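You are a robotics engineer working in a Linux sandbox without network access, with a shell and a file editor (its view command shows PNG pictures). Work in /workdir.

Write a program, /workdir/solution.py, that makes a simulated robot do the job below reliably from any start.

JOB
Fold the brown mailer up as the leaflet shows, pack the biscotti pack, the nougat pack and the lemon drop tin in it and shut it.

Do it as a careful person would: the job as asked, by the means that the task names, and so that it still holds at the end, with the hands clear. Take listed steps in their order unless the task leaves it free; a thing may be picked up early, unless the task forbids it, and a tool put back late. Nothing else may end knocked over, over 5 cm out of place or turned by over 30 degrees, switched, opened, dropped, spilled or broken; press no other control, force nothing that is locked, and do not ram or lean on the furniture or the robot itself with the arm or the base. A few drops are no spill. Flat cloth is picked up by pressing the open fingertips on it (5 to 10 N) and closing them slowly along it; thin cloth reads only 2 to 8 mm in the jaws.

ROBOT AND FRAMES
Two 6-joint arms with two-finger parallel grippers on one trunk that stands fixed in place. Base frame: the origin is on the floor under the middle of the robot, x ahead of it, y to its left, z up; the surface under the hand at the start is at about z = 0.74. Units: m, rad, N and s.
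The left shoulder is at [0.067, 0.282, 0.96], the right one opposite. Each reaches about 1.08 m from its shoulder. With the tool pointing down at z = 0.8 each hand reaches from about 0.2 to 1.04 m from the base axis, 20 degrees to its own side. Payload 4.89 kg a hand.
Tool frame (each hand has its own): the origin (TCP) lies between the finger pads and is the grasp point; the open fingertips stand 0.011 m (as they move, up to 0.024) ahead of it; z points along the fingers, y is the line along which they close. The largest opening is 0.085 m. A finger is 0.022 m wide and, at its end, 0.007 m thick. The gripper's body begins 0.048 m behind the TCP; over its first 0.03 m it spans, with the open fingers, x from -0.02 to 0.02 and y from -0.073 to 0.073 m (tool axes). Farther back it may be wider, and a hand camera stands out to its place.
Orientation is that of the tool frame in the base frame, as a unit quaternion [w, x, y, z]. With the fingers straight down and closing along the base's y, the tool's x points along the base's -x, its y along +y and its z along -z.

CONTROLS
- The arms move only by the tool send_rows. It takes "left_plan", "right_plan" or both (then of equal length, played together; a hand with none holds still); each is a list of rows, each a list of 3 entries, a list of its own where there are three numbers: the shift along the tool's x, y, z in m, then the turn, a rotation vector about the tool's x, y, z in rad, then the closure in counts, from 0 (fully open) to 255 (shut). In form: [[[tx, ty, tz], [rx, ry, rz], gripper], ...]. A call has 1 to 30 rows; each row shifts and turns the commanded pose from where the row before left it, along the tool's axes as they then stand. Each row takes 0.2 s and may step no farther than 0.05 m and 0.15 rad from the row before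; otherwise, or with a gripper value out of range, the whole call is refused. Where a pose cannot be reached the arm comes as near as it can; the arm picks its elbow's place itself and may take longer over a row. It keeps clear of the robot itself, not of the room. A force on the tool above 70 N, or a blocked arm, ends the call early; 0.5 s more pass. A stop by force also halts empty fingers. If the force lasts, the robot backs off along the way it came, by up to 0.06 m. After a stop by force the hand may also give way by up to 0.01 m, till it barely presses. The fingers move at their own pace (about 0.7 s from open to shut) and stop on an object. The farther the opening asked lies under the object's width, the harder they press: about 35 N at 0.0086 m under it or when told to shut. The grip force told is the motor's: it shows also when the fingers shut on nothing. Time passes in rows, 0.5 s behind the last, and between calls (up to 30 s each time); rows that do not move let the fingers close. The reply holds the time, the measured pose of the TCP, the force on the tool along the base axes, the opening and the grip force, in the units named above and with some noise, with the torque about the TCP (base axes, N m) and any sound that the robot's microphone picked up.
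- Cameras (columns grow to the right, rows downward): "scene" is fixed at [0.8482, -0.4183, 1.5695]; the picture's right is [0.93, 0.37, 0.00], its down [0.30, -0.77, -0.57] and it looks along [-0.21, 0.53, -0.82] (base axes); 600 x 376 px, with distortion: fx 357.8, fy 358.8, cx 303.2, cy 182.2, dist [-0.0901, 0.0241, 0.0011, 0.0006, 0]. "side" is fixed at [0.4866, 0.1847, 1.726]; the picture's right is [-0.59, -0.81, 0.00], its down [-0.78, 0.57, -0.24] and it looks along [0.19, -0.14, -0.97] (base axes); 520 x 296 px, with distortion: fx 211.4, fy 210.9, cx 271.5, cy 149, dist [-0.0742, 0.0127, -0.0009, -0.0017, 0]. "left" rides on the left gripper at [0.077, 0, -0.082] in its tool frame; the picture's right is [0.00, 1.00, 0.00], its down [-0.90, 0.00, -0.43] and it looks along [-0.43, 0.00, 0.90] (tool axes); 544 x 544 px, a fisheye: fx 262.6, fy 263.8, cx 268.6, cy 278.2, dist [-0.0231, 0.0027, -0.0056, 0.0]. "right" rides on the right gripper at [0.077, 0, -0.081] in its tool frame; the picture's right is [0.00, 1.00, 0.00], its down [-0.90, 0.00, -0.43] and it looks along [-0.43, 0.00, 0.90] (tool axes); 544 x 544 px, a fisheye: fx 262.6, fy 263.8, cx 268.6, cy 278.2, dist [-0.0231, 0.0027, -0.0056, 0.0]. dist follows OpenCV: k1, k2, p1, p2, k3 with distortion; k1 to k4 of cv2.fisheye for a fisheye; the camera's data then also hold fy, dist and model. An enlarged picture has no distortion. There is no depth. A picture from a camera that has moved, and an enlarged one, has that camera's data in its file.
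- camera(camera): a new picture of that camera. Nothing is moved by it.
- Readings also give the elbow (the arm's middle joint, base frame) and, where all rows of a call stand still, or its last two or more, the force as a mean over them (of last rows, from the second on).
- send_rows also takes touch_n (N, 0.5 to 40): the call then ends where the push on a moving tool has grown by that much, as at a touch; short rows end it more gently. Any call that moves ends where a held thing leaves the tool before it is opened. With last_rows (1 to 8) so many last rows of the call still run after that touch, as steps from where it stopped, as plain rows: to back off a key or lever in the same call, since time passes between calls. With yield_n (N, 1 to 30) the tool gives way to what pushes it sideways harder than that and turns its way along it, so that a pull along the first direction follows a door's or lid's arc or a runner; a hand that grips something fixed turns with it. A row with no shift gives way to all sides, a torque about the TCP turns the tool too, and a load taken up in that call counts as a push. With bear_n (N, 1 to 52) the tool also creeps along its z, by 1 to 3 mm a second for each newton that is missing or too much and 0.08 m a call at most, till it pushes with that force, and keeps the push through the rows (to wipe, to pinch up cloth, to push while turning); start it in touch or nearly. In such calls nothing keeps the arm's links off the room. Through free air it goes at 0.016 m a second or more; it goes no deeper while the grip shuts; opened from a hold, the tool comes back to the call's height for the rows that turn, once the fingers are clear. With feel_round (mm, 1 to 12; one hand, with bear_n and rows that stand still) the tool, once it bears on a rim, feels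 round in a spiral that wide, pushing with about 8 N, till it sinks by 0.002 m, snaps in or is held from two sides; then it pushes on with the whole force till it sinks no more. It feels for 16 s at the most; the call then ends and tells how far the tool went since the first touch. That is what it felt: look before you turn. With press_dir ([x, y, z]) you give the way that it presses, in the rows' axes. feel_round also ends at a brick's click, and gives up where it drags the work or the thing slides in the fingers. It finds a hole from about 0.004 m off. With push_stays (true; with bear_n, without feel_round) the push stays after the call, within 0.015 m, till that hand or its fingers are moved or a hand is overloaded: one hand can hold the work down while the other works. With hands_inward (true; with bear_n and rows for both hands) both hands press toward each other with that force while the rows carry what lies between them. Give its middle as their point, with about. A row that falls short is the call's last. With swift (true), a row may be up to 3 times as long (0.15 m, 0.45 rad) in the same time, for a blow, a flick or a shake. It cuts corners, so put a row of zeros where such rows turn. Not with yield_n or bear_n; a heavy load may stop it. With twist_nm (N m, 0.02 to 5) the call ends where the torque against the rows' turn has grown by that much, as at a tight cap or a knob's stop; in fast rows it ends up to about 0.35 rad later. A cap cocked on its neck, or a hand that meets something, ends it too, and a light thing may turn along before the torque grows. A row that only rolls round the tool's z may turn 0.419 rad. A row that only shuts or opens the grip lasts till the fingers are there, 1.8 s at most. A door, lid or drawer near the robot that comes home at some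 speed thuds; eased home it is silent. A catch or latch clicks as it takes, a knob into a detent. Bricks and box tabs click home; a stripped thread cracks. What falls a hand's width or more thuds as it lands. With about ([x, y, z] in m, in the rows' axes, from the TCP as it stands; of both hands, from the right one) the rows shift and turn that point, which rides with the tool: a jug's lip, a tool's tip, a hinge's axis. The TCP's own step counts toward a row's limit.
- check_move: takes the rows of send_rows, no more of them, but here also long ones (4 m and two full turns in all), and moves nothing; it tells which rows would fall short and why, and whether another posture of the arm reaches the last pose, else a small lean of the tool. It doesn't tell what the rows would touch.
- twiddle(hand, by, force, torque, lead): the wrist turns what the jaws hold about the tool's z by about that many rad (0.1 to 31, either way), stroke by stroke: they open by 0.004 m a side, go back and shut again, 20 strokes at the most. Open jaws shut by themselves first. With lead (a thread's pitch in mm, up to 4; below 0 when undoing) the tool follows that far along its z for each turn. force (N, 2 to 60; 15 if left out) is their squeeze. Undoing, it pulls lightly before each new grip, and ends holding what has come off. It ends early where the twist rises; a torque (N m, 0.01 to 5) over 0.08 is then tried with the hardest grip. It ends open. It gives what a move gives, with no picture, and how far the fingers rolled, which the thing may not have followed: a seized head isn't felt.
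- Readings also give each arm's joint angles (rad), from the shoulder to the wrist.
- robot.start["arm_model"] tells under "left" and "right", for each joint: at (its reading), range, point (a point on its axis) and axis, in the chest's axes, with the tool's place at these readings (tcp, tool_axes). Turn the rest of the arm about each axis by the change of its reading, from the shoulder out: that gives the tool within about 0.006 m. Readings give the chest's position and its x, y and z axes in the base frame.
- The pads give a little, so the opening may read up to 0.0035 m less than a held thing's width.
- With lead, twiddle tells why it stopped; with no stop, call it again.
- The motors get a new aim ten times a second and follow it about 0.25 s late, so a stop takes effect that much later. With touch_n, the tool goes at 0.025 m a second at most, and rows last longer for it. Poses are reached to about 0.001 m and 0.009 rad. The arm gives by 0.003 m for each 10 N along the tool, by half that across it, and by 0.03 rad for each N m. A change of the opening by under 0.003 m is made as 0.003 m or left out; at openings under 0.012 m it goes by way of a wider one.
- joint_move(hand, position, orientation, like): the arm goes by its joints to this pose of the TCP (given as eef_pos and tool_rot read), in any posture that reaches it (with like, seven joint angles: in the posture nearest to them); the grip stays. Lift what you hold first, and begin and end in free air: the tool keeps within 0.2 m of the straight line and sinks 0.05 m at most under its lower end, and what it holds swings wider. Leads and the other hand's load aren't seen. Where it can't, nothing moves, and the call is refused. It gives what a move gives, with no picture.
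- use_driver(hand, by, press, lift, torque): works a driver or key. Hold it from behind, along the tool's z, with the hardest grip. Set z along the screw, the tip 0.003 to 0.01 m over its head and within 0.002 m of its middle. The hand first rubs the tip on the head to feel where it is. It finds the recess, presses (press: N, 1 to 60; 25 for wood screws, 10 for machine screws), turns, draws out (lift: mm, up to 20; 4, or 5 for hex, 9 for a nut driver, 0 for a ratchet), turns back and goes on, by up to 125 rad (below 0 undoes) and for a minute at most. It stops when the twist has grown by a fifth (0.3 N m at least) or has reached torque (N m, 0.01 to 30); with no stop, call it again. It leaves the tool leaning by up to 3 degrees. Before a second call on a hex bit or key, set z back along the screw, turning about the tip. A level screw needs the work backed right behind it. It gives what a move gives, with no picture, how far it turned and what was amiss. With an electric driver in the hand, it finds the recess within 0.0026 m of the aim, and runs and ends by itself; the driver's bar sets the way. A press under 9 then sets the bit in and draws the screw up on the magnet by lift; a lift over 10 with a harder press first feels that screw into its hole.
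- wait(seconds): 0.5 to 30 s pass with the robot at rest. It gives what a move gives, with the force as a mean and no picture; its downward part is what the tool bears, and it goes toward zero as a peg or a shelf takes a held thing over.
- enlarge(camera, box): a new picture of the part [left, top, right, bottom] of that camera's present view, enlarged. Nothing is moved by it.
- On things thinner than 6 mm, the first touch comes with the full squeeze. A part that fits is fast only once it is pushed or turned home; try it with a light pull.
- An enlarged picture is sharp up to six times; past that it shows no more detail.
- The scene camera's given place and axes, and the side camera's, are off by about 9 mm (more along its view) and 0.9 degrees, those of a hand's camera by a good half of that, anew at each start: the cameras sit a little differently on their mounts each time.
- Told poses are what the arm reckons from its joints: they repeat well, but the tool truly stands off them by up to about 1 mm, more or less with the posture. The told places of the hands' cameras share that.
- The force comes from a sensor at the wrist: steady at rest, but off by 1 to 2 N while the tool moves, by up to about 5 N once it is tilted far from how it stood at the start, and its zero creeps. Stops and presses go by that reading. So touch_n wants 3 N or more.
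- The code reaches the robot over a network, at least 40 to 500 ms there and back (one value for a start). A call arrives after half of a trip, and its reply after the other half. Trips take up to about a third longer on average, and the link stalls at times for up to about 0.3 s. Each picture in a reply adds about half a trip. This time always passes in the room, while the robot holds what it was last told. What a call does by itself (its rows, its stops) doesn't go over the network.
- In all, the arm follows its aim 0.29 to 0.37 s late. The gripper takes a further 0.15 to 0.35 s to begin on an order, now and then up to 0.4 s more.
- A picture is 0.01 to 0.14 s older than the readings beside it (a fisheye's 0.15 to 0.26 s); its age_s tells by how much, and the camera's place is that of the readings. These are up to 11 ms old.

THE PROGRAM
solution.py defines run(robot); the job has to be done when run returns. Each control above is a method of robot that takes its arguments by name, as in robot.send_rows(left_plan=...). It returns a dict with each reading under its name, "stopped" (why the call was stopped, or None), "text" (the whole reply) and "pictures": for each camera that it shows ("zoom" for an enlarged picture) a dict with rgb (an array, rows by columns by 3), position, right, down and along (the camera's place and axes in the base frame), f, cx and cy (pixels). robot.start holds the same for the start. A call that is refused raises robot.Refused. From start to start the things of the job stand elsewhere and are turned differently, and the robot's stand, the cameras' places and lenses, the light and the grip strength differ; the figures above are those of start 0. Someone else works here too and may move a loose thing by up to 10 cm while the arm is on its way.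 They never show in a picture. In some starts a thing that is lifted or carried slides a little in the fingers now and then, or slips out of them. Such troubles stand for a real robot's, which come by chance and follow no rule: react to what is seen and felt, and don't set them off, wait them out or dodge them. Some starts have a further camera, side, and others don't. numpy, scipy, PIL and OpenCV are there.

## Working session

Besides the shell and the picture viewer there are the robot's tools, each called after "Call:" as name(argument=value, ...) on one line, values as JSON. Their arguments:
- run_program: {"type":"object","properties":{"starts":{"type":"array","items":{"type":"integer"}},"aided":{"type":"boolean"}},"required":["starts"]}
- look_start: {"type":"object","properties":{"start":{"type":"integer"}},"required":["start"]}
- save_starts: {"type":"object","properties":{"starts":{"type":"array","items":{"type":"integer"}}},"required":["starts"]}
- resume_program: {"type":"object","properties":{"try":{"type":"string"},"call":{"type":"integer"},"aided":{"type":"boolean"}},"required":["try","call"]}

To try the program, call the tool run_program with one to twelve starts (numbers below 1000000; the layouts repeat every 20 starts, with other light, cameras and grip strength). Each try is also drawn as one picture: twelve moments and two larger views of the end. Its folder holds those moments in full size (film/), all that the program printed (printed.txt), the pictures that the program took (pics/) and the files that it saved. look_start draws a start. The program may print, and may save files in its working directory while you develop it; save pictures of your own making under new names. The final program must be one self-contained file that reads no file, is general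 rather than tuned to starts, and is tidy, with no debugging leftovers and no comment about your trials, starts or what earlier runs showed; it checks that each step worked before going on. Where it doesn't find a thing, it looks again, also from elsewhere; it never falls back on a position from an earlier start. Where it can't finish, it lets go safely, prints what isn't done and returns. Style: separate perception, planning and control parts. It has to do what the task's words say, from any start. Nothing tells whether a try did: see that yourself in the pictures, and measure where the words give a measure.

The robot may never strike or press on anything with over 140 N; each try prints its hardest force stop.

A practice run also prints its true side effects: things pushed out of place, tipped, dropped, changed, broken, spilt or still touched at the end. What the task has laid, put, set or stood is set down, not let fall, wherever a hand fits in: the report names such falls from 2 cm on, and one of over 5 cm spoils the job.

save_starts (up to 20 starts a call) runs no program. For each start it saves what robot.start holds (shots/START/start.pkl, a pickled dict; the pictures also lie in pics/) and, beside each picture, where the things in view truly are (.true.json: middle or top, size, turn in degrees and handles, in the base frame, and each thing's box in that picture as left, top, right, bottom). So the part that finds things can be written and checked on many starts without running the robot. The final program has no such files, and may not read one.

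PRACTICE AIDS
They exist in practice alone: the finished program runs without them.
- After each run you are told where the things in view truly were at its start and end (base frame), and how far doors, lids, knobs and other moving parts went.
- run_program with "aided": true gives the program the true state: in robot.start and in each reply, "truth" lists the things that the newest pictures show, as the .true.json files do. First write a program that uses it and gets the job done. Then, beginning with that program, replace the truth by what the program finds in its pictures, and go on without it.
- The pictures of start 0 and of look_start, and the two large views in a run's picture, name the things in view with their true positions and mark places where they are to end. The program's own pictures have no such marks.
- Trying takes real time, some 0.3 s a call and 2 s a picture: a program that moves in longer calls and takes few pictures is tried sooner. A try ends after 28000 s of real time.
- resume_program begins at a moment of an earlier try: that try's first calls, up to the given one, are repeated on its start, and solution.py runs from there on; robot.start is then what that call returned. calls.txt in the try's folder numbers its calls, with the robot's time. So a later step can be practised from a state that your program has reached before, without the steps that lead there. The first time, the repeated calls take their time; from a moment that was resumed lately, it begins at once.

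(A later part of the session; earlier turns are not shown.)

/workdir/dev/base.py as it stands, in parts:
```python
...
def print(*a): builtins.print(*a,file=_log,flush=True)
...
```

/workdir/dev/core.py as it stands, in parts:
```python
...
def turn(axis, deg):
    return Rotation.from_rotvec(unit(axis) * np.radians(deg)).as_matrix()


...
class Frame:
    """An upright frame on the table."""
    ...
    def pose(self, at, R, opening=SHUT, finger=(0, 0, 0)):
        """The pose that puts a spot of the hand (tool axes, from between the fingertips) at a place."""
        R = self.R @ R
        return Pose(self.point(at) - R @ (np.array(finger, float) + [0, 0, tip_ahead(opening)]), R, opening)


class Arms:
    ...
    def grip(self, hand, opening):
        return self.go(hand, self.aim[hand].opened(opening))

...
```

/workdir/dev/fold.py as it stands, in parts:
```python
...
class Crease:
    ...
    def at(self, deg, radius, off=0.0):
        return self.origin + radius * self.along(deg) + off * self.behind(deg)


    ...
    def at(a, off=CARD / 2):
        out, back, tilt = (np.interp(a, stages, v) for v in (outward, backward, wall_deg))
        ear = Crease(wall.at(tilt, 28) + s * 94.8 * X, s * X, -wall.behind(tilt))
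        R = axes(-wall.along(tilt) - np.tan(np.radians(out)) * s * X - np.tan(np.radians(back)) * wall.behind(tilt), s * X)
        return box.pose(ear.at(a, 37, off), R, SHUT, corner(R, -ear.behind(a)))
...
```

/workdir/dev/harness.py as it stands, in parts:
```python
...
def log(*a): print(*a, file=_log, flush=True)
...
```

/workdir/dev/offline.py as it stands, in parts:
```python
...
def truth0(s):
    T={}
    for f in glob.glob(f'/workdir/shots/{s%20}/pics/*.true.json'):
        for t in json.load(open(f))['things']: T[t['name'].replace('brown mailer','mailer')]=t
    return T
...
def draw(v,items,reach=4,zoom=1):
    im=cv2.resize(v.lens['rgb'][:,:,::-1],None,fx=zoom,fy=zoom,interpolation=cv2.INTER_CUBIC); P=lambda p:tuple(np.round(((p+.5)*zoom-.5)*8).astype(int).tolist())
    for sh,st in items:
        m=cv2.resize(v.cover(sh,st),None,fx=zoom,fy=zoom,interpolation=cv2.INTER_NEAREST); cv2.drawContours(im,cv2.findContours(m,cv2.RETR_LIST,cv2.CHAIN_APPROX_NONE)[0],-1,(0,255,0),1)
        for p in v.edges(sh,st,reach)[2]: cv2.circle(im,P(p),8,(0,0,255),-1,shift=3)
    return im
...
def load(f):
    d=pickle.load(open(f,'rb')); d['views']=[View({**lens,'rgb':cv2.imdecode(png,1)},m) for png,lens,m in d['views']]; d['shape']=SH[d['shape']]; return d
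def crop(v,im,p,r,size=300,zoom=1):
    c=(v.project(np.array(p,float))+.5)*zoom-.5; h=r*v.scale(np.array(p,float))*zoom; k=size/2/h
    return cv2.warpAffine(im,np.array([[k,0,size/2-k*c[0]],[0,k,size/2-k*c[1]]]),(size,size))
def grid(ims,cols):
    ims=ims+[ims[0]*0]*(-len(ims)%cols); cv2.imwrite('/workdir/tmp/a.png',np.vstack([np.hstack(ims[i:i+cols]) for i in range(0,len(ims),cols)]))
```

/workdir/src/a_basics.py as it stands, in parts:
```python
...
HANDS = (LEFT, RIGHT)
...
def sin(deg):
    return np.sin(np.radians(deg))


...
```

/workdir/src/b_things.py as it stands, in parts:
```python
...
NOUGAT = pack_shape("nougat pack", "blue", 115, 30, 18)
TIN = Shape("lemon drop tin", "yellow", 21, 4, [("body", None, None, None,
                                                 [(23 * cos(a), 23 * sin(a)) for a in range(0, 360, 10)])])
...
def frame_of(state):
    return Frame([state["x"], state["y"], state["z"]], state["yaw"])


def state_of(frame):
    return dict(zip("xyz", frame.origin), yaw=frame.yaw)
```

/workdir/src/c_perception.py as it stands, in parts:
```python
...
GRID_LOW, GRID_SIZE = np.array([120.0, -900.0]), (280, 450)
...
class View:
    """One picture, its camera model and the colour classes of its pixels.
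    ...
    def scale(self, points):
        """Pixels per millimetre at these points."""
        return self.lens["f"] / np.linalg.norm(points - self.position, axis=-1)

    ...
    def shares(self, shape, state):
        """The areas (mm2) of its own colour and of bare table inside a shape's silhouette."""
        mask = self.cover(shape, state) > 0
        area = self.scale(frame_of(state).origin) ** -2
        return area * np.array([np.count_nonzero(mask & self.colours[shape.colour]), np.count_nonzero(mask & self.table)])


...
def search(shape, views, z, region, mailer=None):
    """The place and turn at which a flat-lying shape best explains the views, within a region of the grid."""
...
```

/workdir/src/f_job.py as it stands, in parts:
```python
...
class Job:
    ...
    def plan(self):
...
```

```bash
cd /workdir && awk '/^== 7/,/^== 9/' runs/052_start5/log.txt | cut -c1-170
```

```text
== 7 roll and lock the right wall (call 243, 468 s)
244 arrive<travel L[-114 175 162]w85 box[0 -1]0
248   LOOK mai err[0.1 0.7 -0.0] b=53/54 bare0.01 0.2s
249 take_lid<fold_side L[-65 145 122]w85
250 grip<pinch L[-56 139 115]w3
251 take_lid<fold_side L[-56 54 144]w3 box[-1 -1]0 b=88
252 grip<withdraw R[50 -55 40]w40 box[-1 -2]0 f=84
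253 withdraw<fold_side R[84 -55 144]w40 box[-1 -3]0
257   LOOK mai err[0.2 1.4 0.1] f=84/83 Rout=0/0 bare0.01 0.2s
258 arrive<travel R[231 0 92]w40 box[0 -1]0
259 raise_side<fold_side L[-56 56 188]w3 box[-1 7]0 tilt24 b=65
260 arrive<raise_side R[230 -0 21]w40
261 raise_side<fold_side R[186 -0 21]w40 box[-2 5]0 tilt24 Rout=3
262 raise_side<fold_side L[-55 56 144]w3 box[1 0]0 b=88 Rout=7 Rtop=4 Rin=3
263 raise_side<fold_side R[182 -0 39]w40 RF[-0 1 -4] Rout=13 Rtop=7 Rin=6
264 grip<pinch R[181 0 38]w3 box[2 -1]0 Rtop=15 Rin=16
265 raise_side<fold_side R[141 1 84]w3 box[1 -1]0 lid=4 Rout=61 Rtop=0 Rin=3
266 grip<withdraw R[142 -0 87]w50 Rout=50
267 withdraw<raise_side R[168 -9 141]w50 Rout=40
271   LOOK mai err[0.5 0.4 0.1] Rout=42/40 bare0.01 0.2s
272 arrive<roll_side R[256 0 68]w80 box[0 0]0
273 roll_side<fold_side R[149 2 97]w80 box[-3 -3]-1 b=85 Rout=85 Rtop=5 Rin=7 RfE=88 RbE=89
274 roll_side<fold_side R[112 2 70]w81 box[-3 -6]-1 b=82 lid=7 Rout=90 Rtop=71 Rin=14
275 roll_side<fold_side LF[-4 -2 2] R[111 3 60]w82 RF[-3 3 8] Rtop=85 Rin=37
276 roll_side<fold_side R[89 3 50]w38 box[-2 -3]0 Rout=87 Rtop=78 Rin=55
277 roll_side<fold_side R[87 2 42]w30 box[-2 -2]0 Rtop=82 Rin=64
278 roll_side<fold_side R[89 3 36]w23 b=85 Rout=89 Rtop=89 Rin=70
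279 roll_side<fold_side LF[3 0 3] R[90 3 35]w19 RF[-8 2 1] box[0 -2]0 Rin=75
280 roll_side<fold_side LF[4 0 2] R[92 3 35]w17 RF[-8 3 5] Rtop=82 Rin=85
281 roll_side<fold_side LF[3 1 2] R[95 3 36]w9 RF[-1 2 8] Rtop=70 Rin=110
282 grip<pinch LF[3 1 2] R[95 3 36]w9 RF[-1 2 8]
283 grip<withdraw L[-57 57 144]w40 RF[-1 2 8] lid=1
284 withdraw<lock_side L[-122 57 208]w40 RF[-0 2 8]
285 lock_side<fold_side L[-120 -13 215]w0 RF[-1 1 7]
286 arrive<lock_side L[95 22 79]w0 RF[-1 0 5]
287 lock_side<fold_side L[96 23 69]w0 RF[-2 1 4]
288 bear<lock_side L[96 23 67]w0 LF[-0 -2 15] RF[-2 1 4]
289 bear<lock_side L[96 23 66]w0 LF[-1 -2 24] RF[-2 1 4] b=82
290 bear<lock_side L[95 23 65]w0 LF[-1 -2 36] RF[-2 2 2] Rtop=76 Rin=104
291 bear<lock_side L[95 23 65]w0 LF[-1 -3 44] RF[-2 3 0] f=88 b=85 Rtop=84 Rin=96 NOTE heard: click, click
292 grip<lock_side LF[-2 -3 43] R[94 3 33]w14 Rtop=95 Rin=86
293 grip<pinch LF[-3 -1 43] R[95 3 34]w10
294 ease<lock_side L[96 24 78]w0 box[-1 -2]0
295 lock_side<fold_side L[-34 3 139]w0
== 8 roll and lock the left wall (call 295, 574 s)
299   LOOK mai err[0.0 0.6 0.6] f=88/88 Lout=0/0 bare0.00 0.2s
300 arrive<travel L[-231 -0 91]w40 box[0 -1]-1
301 raise_side<fold_side R[95 4 78]w10 box[1 -2]-1 tilt1
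302 arrive<raise_side L[-231 1 20]w40 box[1 -1]-1 tilt1 Lout=-3
303 raise_side<fold_side L[-185 -1 21]w40 box[1 -2]0 tilt1 Lout=-6
304 raise_side<fold_side R[95 4 33]w10 box[1 -1]-1 Lout=8 Ltop=4 Lin=3
305 raise_side<fold_side L[-181 -1 40]w40 box[1 -1]0 Lout=13 Ltop=7 Lin=6
306 grip<pinch L[-180 -1 38]w3 box[0 -1]0 Ltop=14 Lin=16
307 raise_side<fold_side L[-141 -1 84]w3 box[1 -1]-1 Lout=61 Ltop=1 Lin=3
308 grip<withdraw L[-142 -1 87]w50 Lout=50
309 withdraw<raise_side L[-166 -10 141]w50 b=88
313   LOOK mai err[-0.6 0.7 0.6] Lout=40/50 bare0.01 0.2s
314 arrive<roll_side L[-255 -1 68]w80
315 roll_side<fold_side L[-150 0 99]w82 box[1 0]-1 Lout=60 Ltop=27 Lin=21
316 roll_side<fold_side L[-111 1 63]w81 box[1 -1]-1 Lout=90 Ltop=72 Lin=18 LbE=90
317 roll_side<fold_side L[-111 1 54]w81 Ltop=92
318 roll_side<fold_side L[-87 1 46]w40 box[0 -1]-1 Lout=86 Ltop=89 Lin=33
319 roll_side<fold_side L[-84 2 28]w37 Lout=88 Ltop=98 Lin=42
320 roll_side<fold_side L[-84 1 13]w37 Lin=53
321 roll_side<fold_side L[-87 1 13]w30 RF[-3 1 2] Lin=60
322 roll_side<fold_side L[-89 1 13]w24 LF[4 0 -0] RF[-4 1 2] Ltop=92 Lin=70
323 roll_side<fold_side L[-92 1 14]w17 LF[4 -0 2] RF[-4 1 2] Ltop=75 Lin=96
324 roll_side<fold_side L[-95 1 13]w22 RF[-3 1 2] Ltop=79 Lin=100
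325 roll_side<fold_side L[-95 1 13]w19 RF[-3 2 2]
326 roll_side<fold_side L[-95 4 33]w19 RF[-3 1 2] box[0 -1]0 NOTE heard: click, click
327 roll_side<fold_side L[-95 5 33]w10 RF[-3 1 2] box[1 -1]0
328 grip<pinch L[-95 5 33]w10 RF[-2 2 2]
329 grip<withdraw LF[3 -2 0] R[95 3 33]w40
330 withdraw<lock_side R[94 -61 97]w40
331 lock_side<fold_side R[95 -130 106]w0 box[1 0]0
332 arrive<lock_side R[-97 22 79]w0 box[1 -1]0
333 lock_side<fold_side R[-95 23 69]w0
334 grip<lock_side L[-95 5 33]w13
335 grip<pinch L[-95 5 33]w10 Ltop=82
336 ease<lock_side R[-95 23 104]w0
337 lock_side<fold_side LF[2 -3 1] R[35 2 138]w0
== 9 lean the lid back (call 337, 656 s)
```

```bash
cd /workdir && awk '/^== 5/,/^== FAILED/' runs/053_start8/log.txt | cut -c1-150 | head -80
```

```text
== 5 fold the right ears in (call 124, 186 s)
125 arrive<travel L[-68 -67 95]w40 box[-1 1]0
129   LOOK mai err[0.9 -1.0 0.1] f=83/82 b=64/63 bare0.00 0.1s
130 take_front<fold_ears L[-50 -59 39]w40
131 grip<pinch L[-50 -58 37]w3 box[-1 0]0
132 take_front<fold_ears L[-50 -54 37]w3 box[-1 1]0 f=89
136   LOOK mai err[0.6 -0.6 0.3] b=62/61 bare0.00 0.1s
137 arrive<push_flap R[152 116 45]w0 RF[-1 3 2] b=61
138 push_flap<fold_ears R[124 92 19]w0 box[-1 0]0
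139 push_flap<fold_ears R[75 47 34]w0 box[-1 1]1 b=55 RbE=144
140 wait<push_flap b=52
141 push_flap<fold_ears R[177 35 93]w0 box[-1 1]0 RbE=83
145   LOOK mai err[0.9 -0.7 0.3] b=65/53 bare0.01 0.1s
146 arrive<push_flap R[150 -86 68]w0
147 push_flap<fold_ears R[125 -79 33]w0
148 push_flap<fold_ears R[75 -29 26]w0 RfE=150
149 wait<push_flap
150 push_flap<fold_ears R[177 -28 84]w0 RfE=88
154   LOOK mai err[0.6 -0.5 0.4] b=65/53 RbE=77/83 RfE=76/88 bare0.01 0.1s
== 6 fold the left ears in (call 154, 229 s)
155 arrive<travel R[69 -54 96]w40 box[-1 0]0
159   LOOK mai err[0.4 -1.2 0.5] f=91/89 b=65/53 bare0.01 0.1s
160 take_front<fold_ears R[51 -53 39]w40 box[0 1]-1
161 grip<pinch R[50 -53 38]w3
162 take_front<fold_ears R[50 -53 38]w3
163 grip<withdraw L[-50 -53 39]w40 box[0 1]0
164 withdraw<fold_ears L[-85 -53 144]w40
168   LOOK mai err[-0.5 -1.0 -0.3] b=65/54 bare0.01 0.1s
169 arrive<push_flap L[-152 113 49]w0 box[1 1]0
170 push_flap<fold_ears L[-124 91 21]w0
171 push_flap<fold_ears L[-75 44 33]w0 box[2 1]-1 b=55 LbE=141
172 wait<push_flap
173 push_flap<fold_ears L[-177 30 92]w0 box[1 1]-1 LbE=83
177   LOOK mai err[0.4 -0.2 0.4] b=65/55 bare0.01 0.1s
178 arrive<push_flap L[-151 -87 69]w0 box[0 0]0
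179 push_flap<fold_ears L[-126 -78 32]w0
180 push_flap<fold_ears L[-75 -28 25]w0 box[0 -1]1 LfE=147
181 wait<push_flap
182 push_flap<fold_ears L[-177 -28 84]w0 box[0 0]0 LfE=87
186   LOOK mai err[0.1 -0.7 0.4] b=56/55 LbE=85/82 LfE=88/87 bare0.00 0.7s
== 7 roll and lock the right wall (call 186, 275 s)
187 arrive<travel L[-115 167 168]w85 box[0 1]0
191   LOOK mai err[0.4 -0.4 0.3] b=56/56 bare0.00 0.1s
192 take_lid<fold_side L[-66 139 128]w85 box[0 0]0
193 grip<pinch L[-57 133 120]w3
194 take_lid<fold_side L[-57 55 144]w3 LF[-3 0 2] box[0 -1]1 b=88
195 grip<withdraw R[52 -54 40]w40 box[0 -2]1 f=83
196 withdraw<fold_side R[85 -54 144]w40
200   LOOK mai err[0.8 0.7 -0.3] f=82/83 Rout=0/0 bare0.00 0.1s
201 arrive<travel R[231 1 92]w40 box[-1 -1]0
202 raise_side<fold_side L[-56 57 189]w3 box[0 6]0 tilt25 b=64
203 arrive<raise_side R[230 -0 21]w40 box[0 6]0 tilt24
204 raise_side<fold_side R[185 -0 21]w40 box[-2 5]-1 tilt24 Rout=3
205 raise_side<fold_side L[-56 55 144]w3 LF[-2 -1 4] box[0 -2]0 b=88 Rout=8 Rtop=4 Rin=3
206 raise_side<fold_side LF[-3 -1 3] R[182 -1 39]w40 box[-1 -3]0 Rout=13 Rtop=7 Rin=6
207 grip<pinch LF[-1 -1 3] R[180 -0 38]w3 RF[-1 3 2] box[0 -3]0 lid=3 Rtop=14 Rin=16
208 raise_side<fold_side LF[-2 -1 5] R[141 0 85]w3 box[1 -3]0 Rout=63 Rtop=0 Rin=2 RbE=85
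209 grip<withdraw LF[-1 -1 4] R[142 -0 88]w50 box[0 -3]0 Rout=51 RbE=83
210 withdraw<raise_side LF[-3 -1 3] R[167 -9 141]w50 Rout=41
214   LOOK mai err[0.2 0.6 0.0] Rout=41/41 bare0.00 0.1s
215 arrive<roll_side LF[-2 -1 4] R[255 1 67]w80 box[0 -1]0
216 roll_side<fold_side LF[-4 -2 4] R[150 2 98]w80 RF[0 3 2] box[-1 -4]-1 b=85 Rout=87 Rtop=4 Rin=5 RbE=89
217 roll_side<fold_side LF[-4 -2 3] R[113 3 70]w80 box[-1 -3]-1 Rout=90 Rtop=76 Rin=13 RfE=90
218 roll_side<fold_side LF[-4 -1 3] R[112 3 58]w80 RF[-0 2 5] Rtop=88 Rin=29
219 roll_side<fold_side LF[-3 -1 3] R[89 3 51]w38 box[0 -1]0 Rout=87 Rin=41
220 roll_side<fold_side LF[-1 -1 3] R[87 3 42]w30 Rtop=92 Rin=50
221 roll_side<fold_side LF[-2 -1 4] R[90 3 37]w24 Rin=60
222 roll_side<fold_side LF[-0 -1 4] R[92 3 35]w20 Rin=70
223 roll_side<fold_side LF[2 -1 4] R[93 3 35]w19 RF[-3 1 3] box[2 -1]0 Rtop=89 Rin=74
224 roll_side<fold_side LF[1 -1 4] R[94 3 35]w18 RF[-3 1 4] box[1 -1]0 Rtop=86 Rin=80
225 grip<pinch LF[1 -1 4] R[94 3 35]w18 RF[-3 1 4]
!! While trying to roll and lock the right wall: the right hand missed the side wall.
226 grip<withdraw L[-55 58 144]w23 RF[-2 1 4] Rtop=82 Rin=85
227 withdraw<back_off L[-106 59 193]w23 RF[-0 0 4] b=82 Rout=90 Rtop=76 Rin=94
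228 grip<withdraw R[94 2 37]w36 box[5 -1]1 Rtop=72 Rin=76
229 withdraw<back_off R[95 -48 84]w36 box[-3 -41]-4 b=65 lid=1 Rout=55 Rtop=53 Rin=52 RfE=88 RbE=84
== FAILED 7
```

```bash
cd /workdir && ls shots | tr '\n' ' ' && python3 -c "
import pickle,numpy as np
np.set_printoptions(precision=3,suppress=True)
for s in (0,12,7):
    d=pickle.load(open(f'shots/{s}/start.pkl','rb')); print(s,d['chest position'])
m=d['arm_model']['right']
for k,v in m.items(): print(k,v)
"; cat dev/offline.py; grep -h "^== [0-9]" runs/052_start5/log.txt; tail -30 runs/052_start5/calls.txt | cut -c1-200 | head -5
```

```text
0 1 10 11 12 13 14 15 16 17 18 19 2 3 4 5 6 7 8 9 0 [0.0001, -0.0001, 0.9601]
12 [0.0, -0.0001, 0.9599]
7 [0.0001, 0.0001, 0.96]
at [0.503, 0.40928, 0.0, 1.45386, 1.86436, 1.57027, 0.50213]
range [[-2.96706, 2.96706], [-1.65806, 1.95477], [0.0, 0.0], [0.03491, 2.86234], [-1.15192, 4.76475], [-2.96706, 2.96706], [-3.05433, 3.05433]]
point [[0.06, -0.42, 0.0], [-0.0065, -0.2991, 0.0], [-0.0065, -0.2991, 0.0], [0.2048, -0.3324, 0.3899], [0.5337, -0.1514, 0.2769], [0.4725, -0.0402, 0.2769], [0.5602, 0.0081, 0.177]]
axis [[0.0, 0.0, 1.0], [-0.482, 0.8762, 0.0], [0.0, 0.0, 0.0], [-0.482, 0.8762, 0.0], [0.482, -0.8762, 0.0], [-0.8762, -0.482, -0.0011], [0.0007, 0.0009, -1.0]]
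slides [False, False, False, False, False, False, False]
tcp [0.5603, 0.0083, 0.035]
tool_axes [[-1.0, -0.0008, -0.0007], [-0.0008, 1.0, 0.0009], [0.0007, 0.0009, -1.0]]
"""offline helpers (dev only)"""
import json,glob,pickle,time,sys
for _f in sorted(glob.glob('/workdir/src/[a-d]_*.py')): exec(open(_f).read())
np.set_printoptions(precision=1,suppress=True,linewidth=200)
def pic(path):
    d=json.load(open(path+'.json')); d['rgb']=cv2.imread(path+'.png')[:,:,::-1].copy(); return d
def truth0(s):
    T={}
    for f in glob.glob(f'/workdir/shots/{s%20}/pics/*.true.json'):
        for t in json.load(open(f))['things']: T[t['name'].replace('brown mailer','mailer')]=t
    return T
def err(st,t,per=360): return np.array([st['x']-t['centre'][0]*1000,st['y']-t['centre'][1]*1000,wrap(st['yaw']-t['yaw'],per)])
def draw(v,items,reach=4,zoom=1):
    im=cv2.resize(v.lens['rgb'][:,:,::-1],None,fx=zoom,fy=zoom,interpolation=cv2.INTER_CUBIC); P=lambda p:tuple(np.round(((p+.5)*zoom-.5)*8).astype(int).tolist())
    for sh,st in items:
        m=cv2.resize(v.cover(sh,st),None,fx=zoom,fy=zoom,interpolation=cv2.INTER_NEAREST); cv2.drawContours(im,cv2.findContours(m,cv2.RETR_LIST,cv2.CHAIN_APPROX_NONE)[0],-1,(0,255,0),1)
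        for p in v.edges(sh,st,reach)[2]: cv2.circle(im,P(p),8,(0,0,255),-1,shift=3)
    return im
SH={s.name:s for s in (MAILER,)+GOODS}
def load(f):
    d=pickle.load(open(f,'rb')); d['views']=[View({**lens,'rgb':cv2.imdecode(png,1)},m) for png,lens,m in d['views']]; d['shape']=SH[d['shape']]; return d
def crop(v,im,p,r,size=300,zoom=1):
    c=(v.project(np.array(p,float))+.5)*zoom-.5; h=r*v.scale(np.array(p,float))*zoom; k=size/2/h
    return cv2.warpAffine(im,np.array([[k,0,size/2-k*c[0]],[0,k,size/2-k*c[1]]]),(size,size))
def grid(ims,cols):
    ims=ims+[ims[0]*0]*(-len(ims)%cols); cv2.imwrite('/workdir/tmp/a.png',np.vstack([np.hstack(ims[i:i+cols]) for i in range(0,len(ims),cols)]))
== 2 bring the blank to the workplace (call 47, 89 s)
== 3 fold the front wall up (call 122, 216 s)
== 4 fold the back wall up (call 157, 289 s)
== 5 fold the right ears in (call 180, 342 s)
== 6 fold the left ears in (call 211, 404 s)
== 7 roll and lock the right wall (call 243, 468 s)
== 8 roll and lock the left wall (call 295, 574 s)
== 9 lean the lid back (call 337, 656 s)
== 10 pack the biscotti pack (call 356, 690 s)
== 11 pack the nougat pack (call 383, 732 s)
== 12 pack the lemon drop tin (call 415, 790 s)
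411 790.2 s send_rows
412 790.8 s camera
413 791.5 s camera
414 792.2 s enlarge
415 792.9 s enlarge
```

```bash
cd /workdir && cat > dev/dry.py <<'E'
"""dry.py x [x..] : runs the folding steps without a robot and checks the joints' reach along all paths"""
import glob,pickle,sys
for _f in sorted(glob.glob('/workdir/src/*.py')): exec(open(_f).read())
start=pickle.load(open('/workdir/shots/0/start.pkl','rb')); J=[0,1,3,4,5,6]
class Arm:
    def __init__(s,h):
        m=start['arm_model'][h]; s.at,s.rng,s.P,s.A=(np.array(m[k])[J] for k in ('at','range','point','axis')); s.P=s.P*1000+960*Z; s.tcp=np.array(m['tcp'])*1000+960*Z; s.R=np.array(m['tool_axes']).T; s.q=s.at.copy()
    def fk(s,q):
        R,t,ax=np.eye(3),np.zeros(3),[]
        for p,a,d in zip(s.P,s.A,q-s.at):
            ax.append((R@p+t,R@a)); Q=turn(a,np.degrees(d)); R,t=R@Q,t+R@(p-Q@p)
        return R@s.tcp+t,R@s.R,ax
    def ik(s,pose):
        for _ in range(40):
            p,R,ax=s.fk(s.q); e=np.r_[pose.p-p,200*Rotation.from_matrix(pose.R@R.T).as_rotvec()]
            if np.linalg.norm(e)<.3: break
            Jm=np.array([np.r_[np.cross(a,p-o),200*a] for o,a in ax]).T
            s.q=np.clip(s.q+np.clip(np.linalg.solve(Jm.T@Jm+20*np.eye(6),Jm.T@e),-.2,.2),*s.rng.T)
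        s.low=min(o[2] for o,_ in ax[2:])
        return np.linalg.norm(e)
class R0: start=start; Refused=KeyError
class Dry(Arms):
    def __init__(s): s.aim={}; super().__init__(R0); s.arm={h:Arm(h) for h in HANDS}; s.rec=[]
    def send(s,tracks,**o):
        fr=sys._getframe(1)
        while type(fr.f_locals.get('self')).__name__!='DJob': fr=fr.f_back
        for h,ps in tracks.items():
            for p in ps: a=s.arm[h]; e=a.ik(p); s.rec.append((fr.f_code.co_name,h,e,a.q.copy(),a.low))
            s.aim[h]=ps[-1]
        s.clicks=2
    def resync(s,h): pass
    def wait(s,t): pass
    def check_holds(s): pass
    def pinch(s,h,t,*a): s.grip(h,0); s.holds[h]=t
    def clasp(s,h,t,w): s.grip(h,w); s.holds[h]=t
    def feel(s,h,d): return 740
    def opening(s,h): return max(9,s.aim[h].opening) if h in s.aim else 85
class DJob(Job):
    def look(s,*a,**k): pass
Eyes=lambda r:None
for x in map(float,sys.argv[1:]):
    j=DJob(R0); j.arms=Dry(); j.workplace=Frame([x,0,740],-90); j.mailer=state_of(j.workplace); out=[]
    for k,(what,step) in enumerate(j.plan()):
        if k<3 or 'pack' in what: continue
        j.arms.rec=[]
        try: step()
        except Trouble as t: out.append(f'{k}:{t}')
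        for key in dict.fromkeys(r[:2] for r in j.arms.rec):
            rs=[r for r in j.arms.rec if r[:2]==key]; q=np.array([r[3] for r in rs]); rng=j.arms.arm[key[1]].rng; m=np.minimum(q-rng[:,0],rng[:,1]-q).min(0); e=max(r[2] for r in rs)
            if e>1 or m.min()<.2 or m[2]<.45 or np.abs(np.sin(q[:,4])).min()<.2: out.append(f'{k}:{key[0]}/{key[1][0]} j{m.argmin()+1} {m.min():.2f}'+(f' SHORT{e:.0f}' if e>1 else '')+(' sing' if np.abs(np.sin(q[:,4])).min()<.2 else ''))
    print(x,'; '.join(out))
E
time python3 dev/dry.py 450 485 540 575 600 620 660
```

```text
450.0 4:fold_back/l j4 0.10; 5:approach/l j3 0.45; 5:take_front/l j3 0.45; 5:push_flap/r j3 0.10; 6:approach/r j3 0.41; 6:push_flap/l j3 0.10; 7:approach/l j3 0.41; 7:raise_side/r j3 0.29; 7:roll_side/r j3 0.32; 7:lock_side/l j3 0.37; 7:lock_side/r j3 0.44; 8:raise_side/l j3 0.29; 8:raise_side/r j3 0.42; 8:roll_side/l j3 0.40; 8:lock_side/r j3 0.21; 8:lock_side/l j3 0.44; 9:approach/r j3 0.38; 9:open_lid/l j3 0.33; 15:fold_tuck/l j4 0.35; 16:shut_lid/l j3 0.44
485.0 4:fold_back/l j4 0.23; 5:push_flap/r j3 0.19; 6:push_flap/l j3 0.19; 7:raise_side/r j3 0.39; 7:roll_side/r j3 0.40; 8:raise_side/l j3 0.38; 8:lock_side/r j3 0.27; 9:open_lid/l j3 0.38
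540.0 4:fold_back/l j3 0.38; 5:push_flap/r j3 0.33; 6:push_flap/l j3 0.33; 8:lock_side/r j3 0.35
575.0 5:push_flap/r j3 0.42; 6:push_flap/l j3 0.42; 8:lock_side/r j3 0.41
600.0 8:lock_side/r j3 0.45; 9:open_lid/r j3 0.33
620.0 9:open_lid/r j3 0.00 SHORT94
660.0 3:fold_front/r j3 0.28; 9:open_lid/r j2 0.00 SHORT649; 13:approach/r j3 0.00 SHORT537; 13:take_top/r j3 0.00 SHORT457; 14:fold_wing/r j3 0.00 SHORT556; 14:approach/l j3 0.43; 14:push_flap/r j3 0.00 SHORT532; 15:hold_rim/r j4 0.00 SHORT169; 16:shut_lid/l j3 0.00 SHORT69; 16:shut_lid/r j4 0.00 SHORT86
real	0m8.039s
user	0m8.049s
sys	0m0.108s
```

```bash
cd /workdir && for r in runs/052_start5 runs/053_*; do echo "# $r"; grep -E "(bis|nou|lem)(\[| )" $r/log.txt | grep -v "^  [0-9] " | sed -E 's/ [LR]F?\[[^]]*\](w[0-9]+)?//g' | cut -c1-90 | head -34; done | head -120
```

```text
# runs/052_start5
 48 arrive<travel box[0 0]0 bis[306 239 -0]71 nou[333 101 -0]31 lem[-166 -261 -0]-16
358   FIND bis err[-1.1 1.8 0.5] 0.4s
362   FIND bis err[-1.4 -0.4 0.3] 0.3s
365   FIND bis err[-0.9 -0.7 0.4] 0.3s
367 grip<clasp g13 bis[-405 -11 -0]37
368 pick<pack bis[-405 -12 32]37
369 arrive<travel bis[-235 -2 85]-0
374 arrive<pack bis[-24 -1 84]-0
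375 arrive<set_down bis[-24 -1 11]-0
376 set_down<pack bis[-24 -1 3]-0
385   FIND nou None 0.4s
391   FIND nou err[1.5 -0.5 0.2] 0.4s
394   FIND nou err[1.1 0.4 -0.2] 0.4s
397   FIND nou err[0.8 0.8 0.0] 0.3s
400 pick<pack nou[-351 118 32]-4
401 arrive<travel nou[-236 -1 85]-0
406 arrive<pack box[1 -1]0 nou[-24 -1 85]-0
407 arrive<set_down nou[-24 -1 32]-0 tilt1
408 set_down<pack nou[-24 -1 25]1
417   FIND lem err[1.8 0.1 1.1] 0.1s
420   FIND lem err[0.6 0.4 1.6] 0.0s
423   FIND lem err[32.7 213.8 1.0] 0.0s
425 arrive<travel box[-12 -3]2 b=90 bis[-38 -4 3]2 nou[-38 -4 25]3
426   FIND lem err[0.7 3.4 -1.0] 0.0s
428   FIND lem err[0.0 0.1 1.6] 0.0s
430   FIND lem err[0.0 0.5 1.7] 0.0s
433   FIND lem err[50.3 216.4 1.0] 0.0s
435 arrive<travel box[-46 -18]3 lid=-17 bis[-67 -18 3]4 nou[-66 -19 25]5
436   FIND lem err[1.0 3.3 -0.9] 0.0s
# runs/053_start0
 11   FIND bis err[0.0 -0.4 0.1] 0.3s
 11   FIND nou err[-0.7 0.2 0.4] 0.4s
 11   FIND lem err[-1.3 -0.4 0.1] 0.1s
 13   CONF bis err[-0.7 0.8 0.0]
 16   CONF bis err[-0.3 0.7 0.1]
 19 pick<clear_workplace bis[133 233 32]-53
 20 arrive<travel bis[224 296 32]-56
 21 arrive<set_down bis[224 296 8]-56
 22 set_down<clear_workplace bis[224 296 -0]-56
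 25   CONF bis err[-1.2 0.6 0.3]
 27   CONF nou err[1.4 0.3 0.5]
 30   CONF nou err[0.6 0.7 0.5]
 33 pick<clear_workplace nou[284 98 32]25
 34 arrive<travel nou[323 87 32]-56
 35 arrive<set_down nou[323 87 8]-56
 36 set_down<clear_workplace nou[323 87 -0]-56
 39   CONF nou err[0.4 0.3 -0.1]
 41   CONF lem err[-0.3 -0.3 0.5]
 44   CONF lem err[0.1 1.1 -1.3]
 47 pick<clear_workplace lem[-138 -173 32]-76
 48 arrive<travel lem[-159 -214 32]59
 49 arrive<set_down lem[-159 -214 8]59
 50 set_down<clear_workplace lem[-159 -214 -0]59
 53   CONF lem err[-0.3 -0.3 1.1]
# runs/053_start12
 11   FIND bis err[0.9 0.6 0.0] 0.3s
 11   FIND nou err[0.4 0.4 -0.1] 0.3s
 11   FIND lem err[0.9 -0.5 0.6] 0.1s
 13   CONF lem err[-0.5 1.2 0.9]
 14 pick<clear_workplace lem[260 95 -0]-2
 15 pick<clear_workplace lem[297 83 -0]-2
 16   CONF lem None
 19   CONF lem None
 19   FIND lem err[434.5 -116.6 1.0] 0.0s
 21   CONF lem None
 21   FIND lem err[-0.1 0.1 1.3] 0.0s
 23   CONF lem err[-0.7 1.3 1.6]
 26   CONF lem err[-2.4 2.2 -0.6]
 29 pick<clear_workplace lem[298 83 32]-2
 30 arrive<travel lem[435 185 32]-47
 31 arrive<set_down lem[435 184 8]-47
 32 set_down<clear_workplace lem[435 185 -0]-47
 35   CONF lem err[-0.8 1.0 -1.9]
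# runs/053_start18
 11   FIND bis err[-0.2 0.5 1.0] 0.3s
 11   FIND nou err[-0.9 0.5 -0.2] 0.3s
 11   FIND lem err[2.2 1.4 1.2] 0.1s
 13   CONF bis err[1.5 0.0 0.5]
 16   CONF bis err[-0.0 -0.1 0.4]
 19 pick<clear_workplace bis[-343 -110 32]-76
 20 arrive<travel bis[-391 -115 31]-87
 21 arrive<set_down bis[-390 -114 8]-87
 22 set_down<clear_workplace bis[-390 -114 0]-87
 25   CONF bis err[1.2 -0.5 0.5]
 27   CONF nou err[-0.3 0.5 -0.5]
 30   CONF nou err[-0.4 0.4 -0.4]
 33 pick<clear_workplace nou[-292 108 32]-65
 34 arrive<travel nou[-317 108 32]-86
 35 arrive<set_down nou[-317 109 8]-86
 36 set_down<clear_workplace nou[-317 109 0]-86
 39   CONF nou err[-0.1 0.4 0.0]
# runs/053_start8
 11   FIND bis err[-0.1 -0.8 -0.5] 0.3s
 11   FIND nou err[-0.3 0.4 -0.7] 0.3s
 11   FIND lem err[-1.9 -1.0 1.5] 0.1s
 13   CONF bis err[0.3 0.5 -0.4]
 16   CONF bis err[-0.6 0.7 -0.5]
 19 pick<clear_workplace bis[-28 -330 32]27
 20 arrive<travel bis[-29 -332 32]-25
 21 arrive<set_down bis[-29 -331 8]-25 tilt1
 22 set_down<clear_workplace bis[-29 -331 0]-25
 25   CONF bis err[-0.0 1.2 0.3]
 27   CONF lem err[-0.5 0.8 1.8]
 30   CONF lem err[0.2 1.2 -1.1]
 33 pick<clear_workplace lem[149 263 32]14
 34 arrive<travel lem[141 281 32]-31
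 35 arrive<set_down lem[141 282 8]-31
 36 set_down<clear_workplace lem[140 281 0]-31
 39   CONF lem err[0.8 -0.1 -1.8]
```

```bash
cd /workdir && mkdir -p tmp && cat > tmp/t.py <<'E'
exec(open('dev/offline.py').read())
d=load('runs/053_start12/look_0019_find_lem.pkl'); z,reg,m=d['extra']; reg=np.unpackbits(reg).reshape(GRID_SIZE)>0
sc,st=search(TIN,d['views'],z,reg,m); print(sc,st,d['truth'])
a=draw(d['views'][0],[(TIN,st),(TIN,d['truth'])])
d=load('runs/053_start12/look_0026_confirm_lem.pkl'); b=draw(d['views'][0],[(TIN,d['truth'])])
ims=[a,b]
for f in ('0373','0405'):
    d=load(f'runs/052_start5/look_{f}_follow_mai.pkl'); ims.append(d['views'][0].lens['rgb'][:,:,::-1])
grid(ims,2)
E
python3 tmp/t.py
```

```text
0.9024498 {'x': np.float64(800.0), 'y': np.float64(276.0), 'z': np.float64(740.2013212810713), 'yaw': 0.0} {'x': 687.0, 'y': -147.0, 'z': 740.0, 'yaw': 91.0, 'tilt': 0}
```

View /workdir/tmp/a.png

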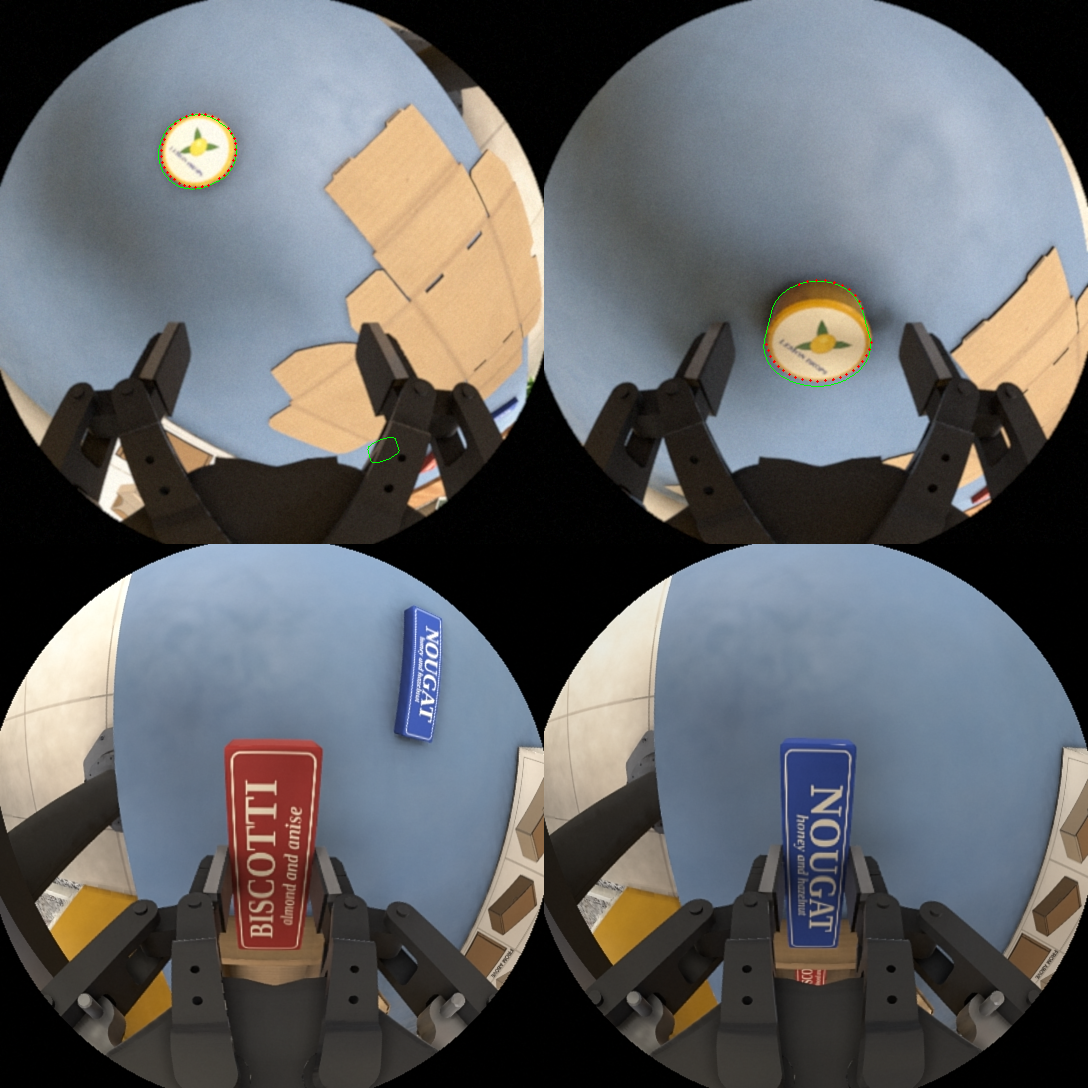

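```bash
cd /workdir && cat > tmp/t.py <<'E'
exec(open('dev/offline.py').read())
def feats(v):
    red, green, blue = cv2.split(cv2.GaussianBlur(v.lens["rgb"].astype(np.float32), (0, 0), 0.8) + 4)
    F=[np.log(red / blue), np.log(green / np.sqrt(red * blue)), np.log(red + green + blue)]
    top = (F[0] < -0.1) & (F[2] > 4.7)
    return np.dstack([f-np.median(f[top]) for f in F])
ims=[]
for s in range(20):
    d=pickle.load(open(f'shots/{s}/start.pkl','rb')); T=truth0(s)
    def st(n): t=T[n]; return dict(x=t['centre'][0]*1000,y=t['centre'][1]*1000,z=740,yaw=t['yaw'])
    for sh in (TIN,NOUGAT):
        vs=[View(d['pictures'][c],np.zeros(6)) for c in HANDS]
        v=max(vs,key=lambda v:v.shares(sh,st(sh.name))[0]*v.scale(frame_of(st(sh.name)).origin)**2); F=feats(v)
        im=v.lens['rgb'][:,:,::-1].copy(); p=frame_of(st(sh.name)).origin+15*Z
        cl=np.zeros_like(im); cl[v.table]=90; cl[v.colours['yellow']]=(0,90,160); cl[(F[...,0]>.7)&(F[...,1]>.18)&(F[...,2]>-1.3)]=(0,255,255); cl[v.colours['blue']]=(255,0,0)
        r=45 if sh is TIN else 70
        ims+= [crop(v,im,p,r,105),crop(v,cl,p,r,105)]
grid(ims,12)
E
python3 tmp/t.py
```

```text
(no output)
```

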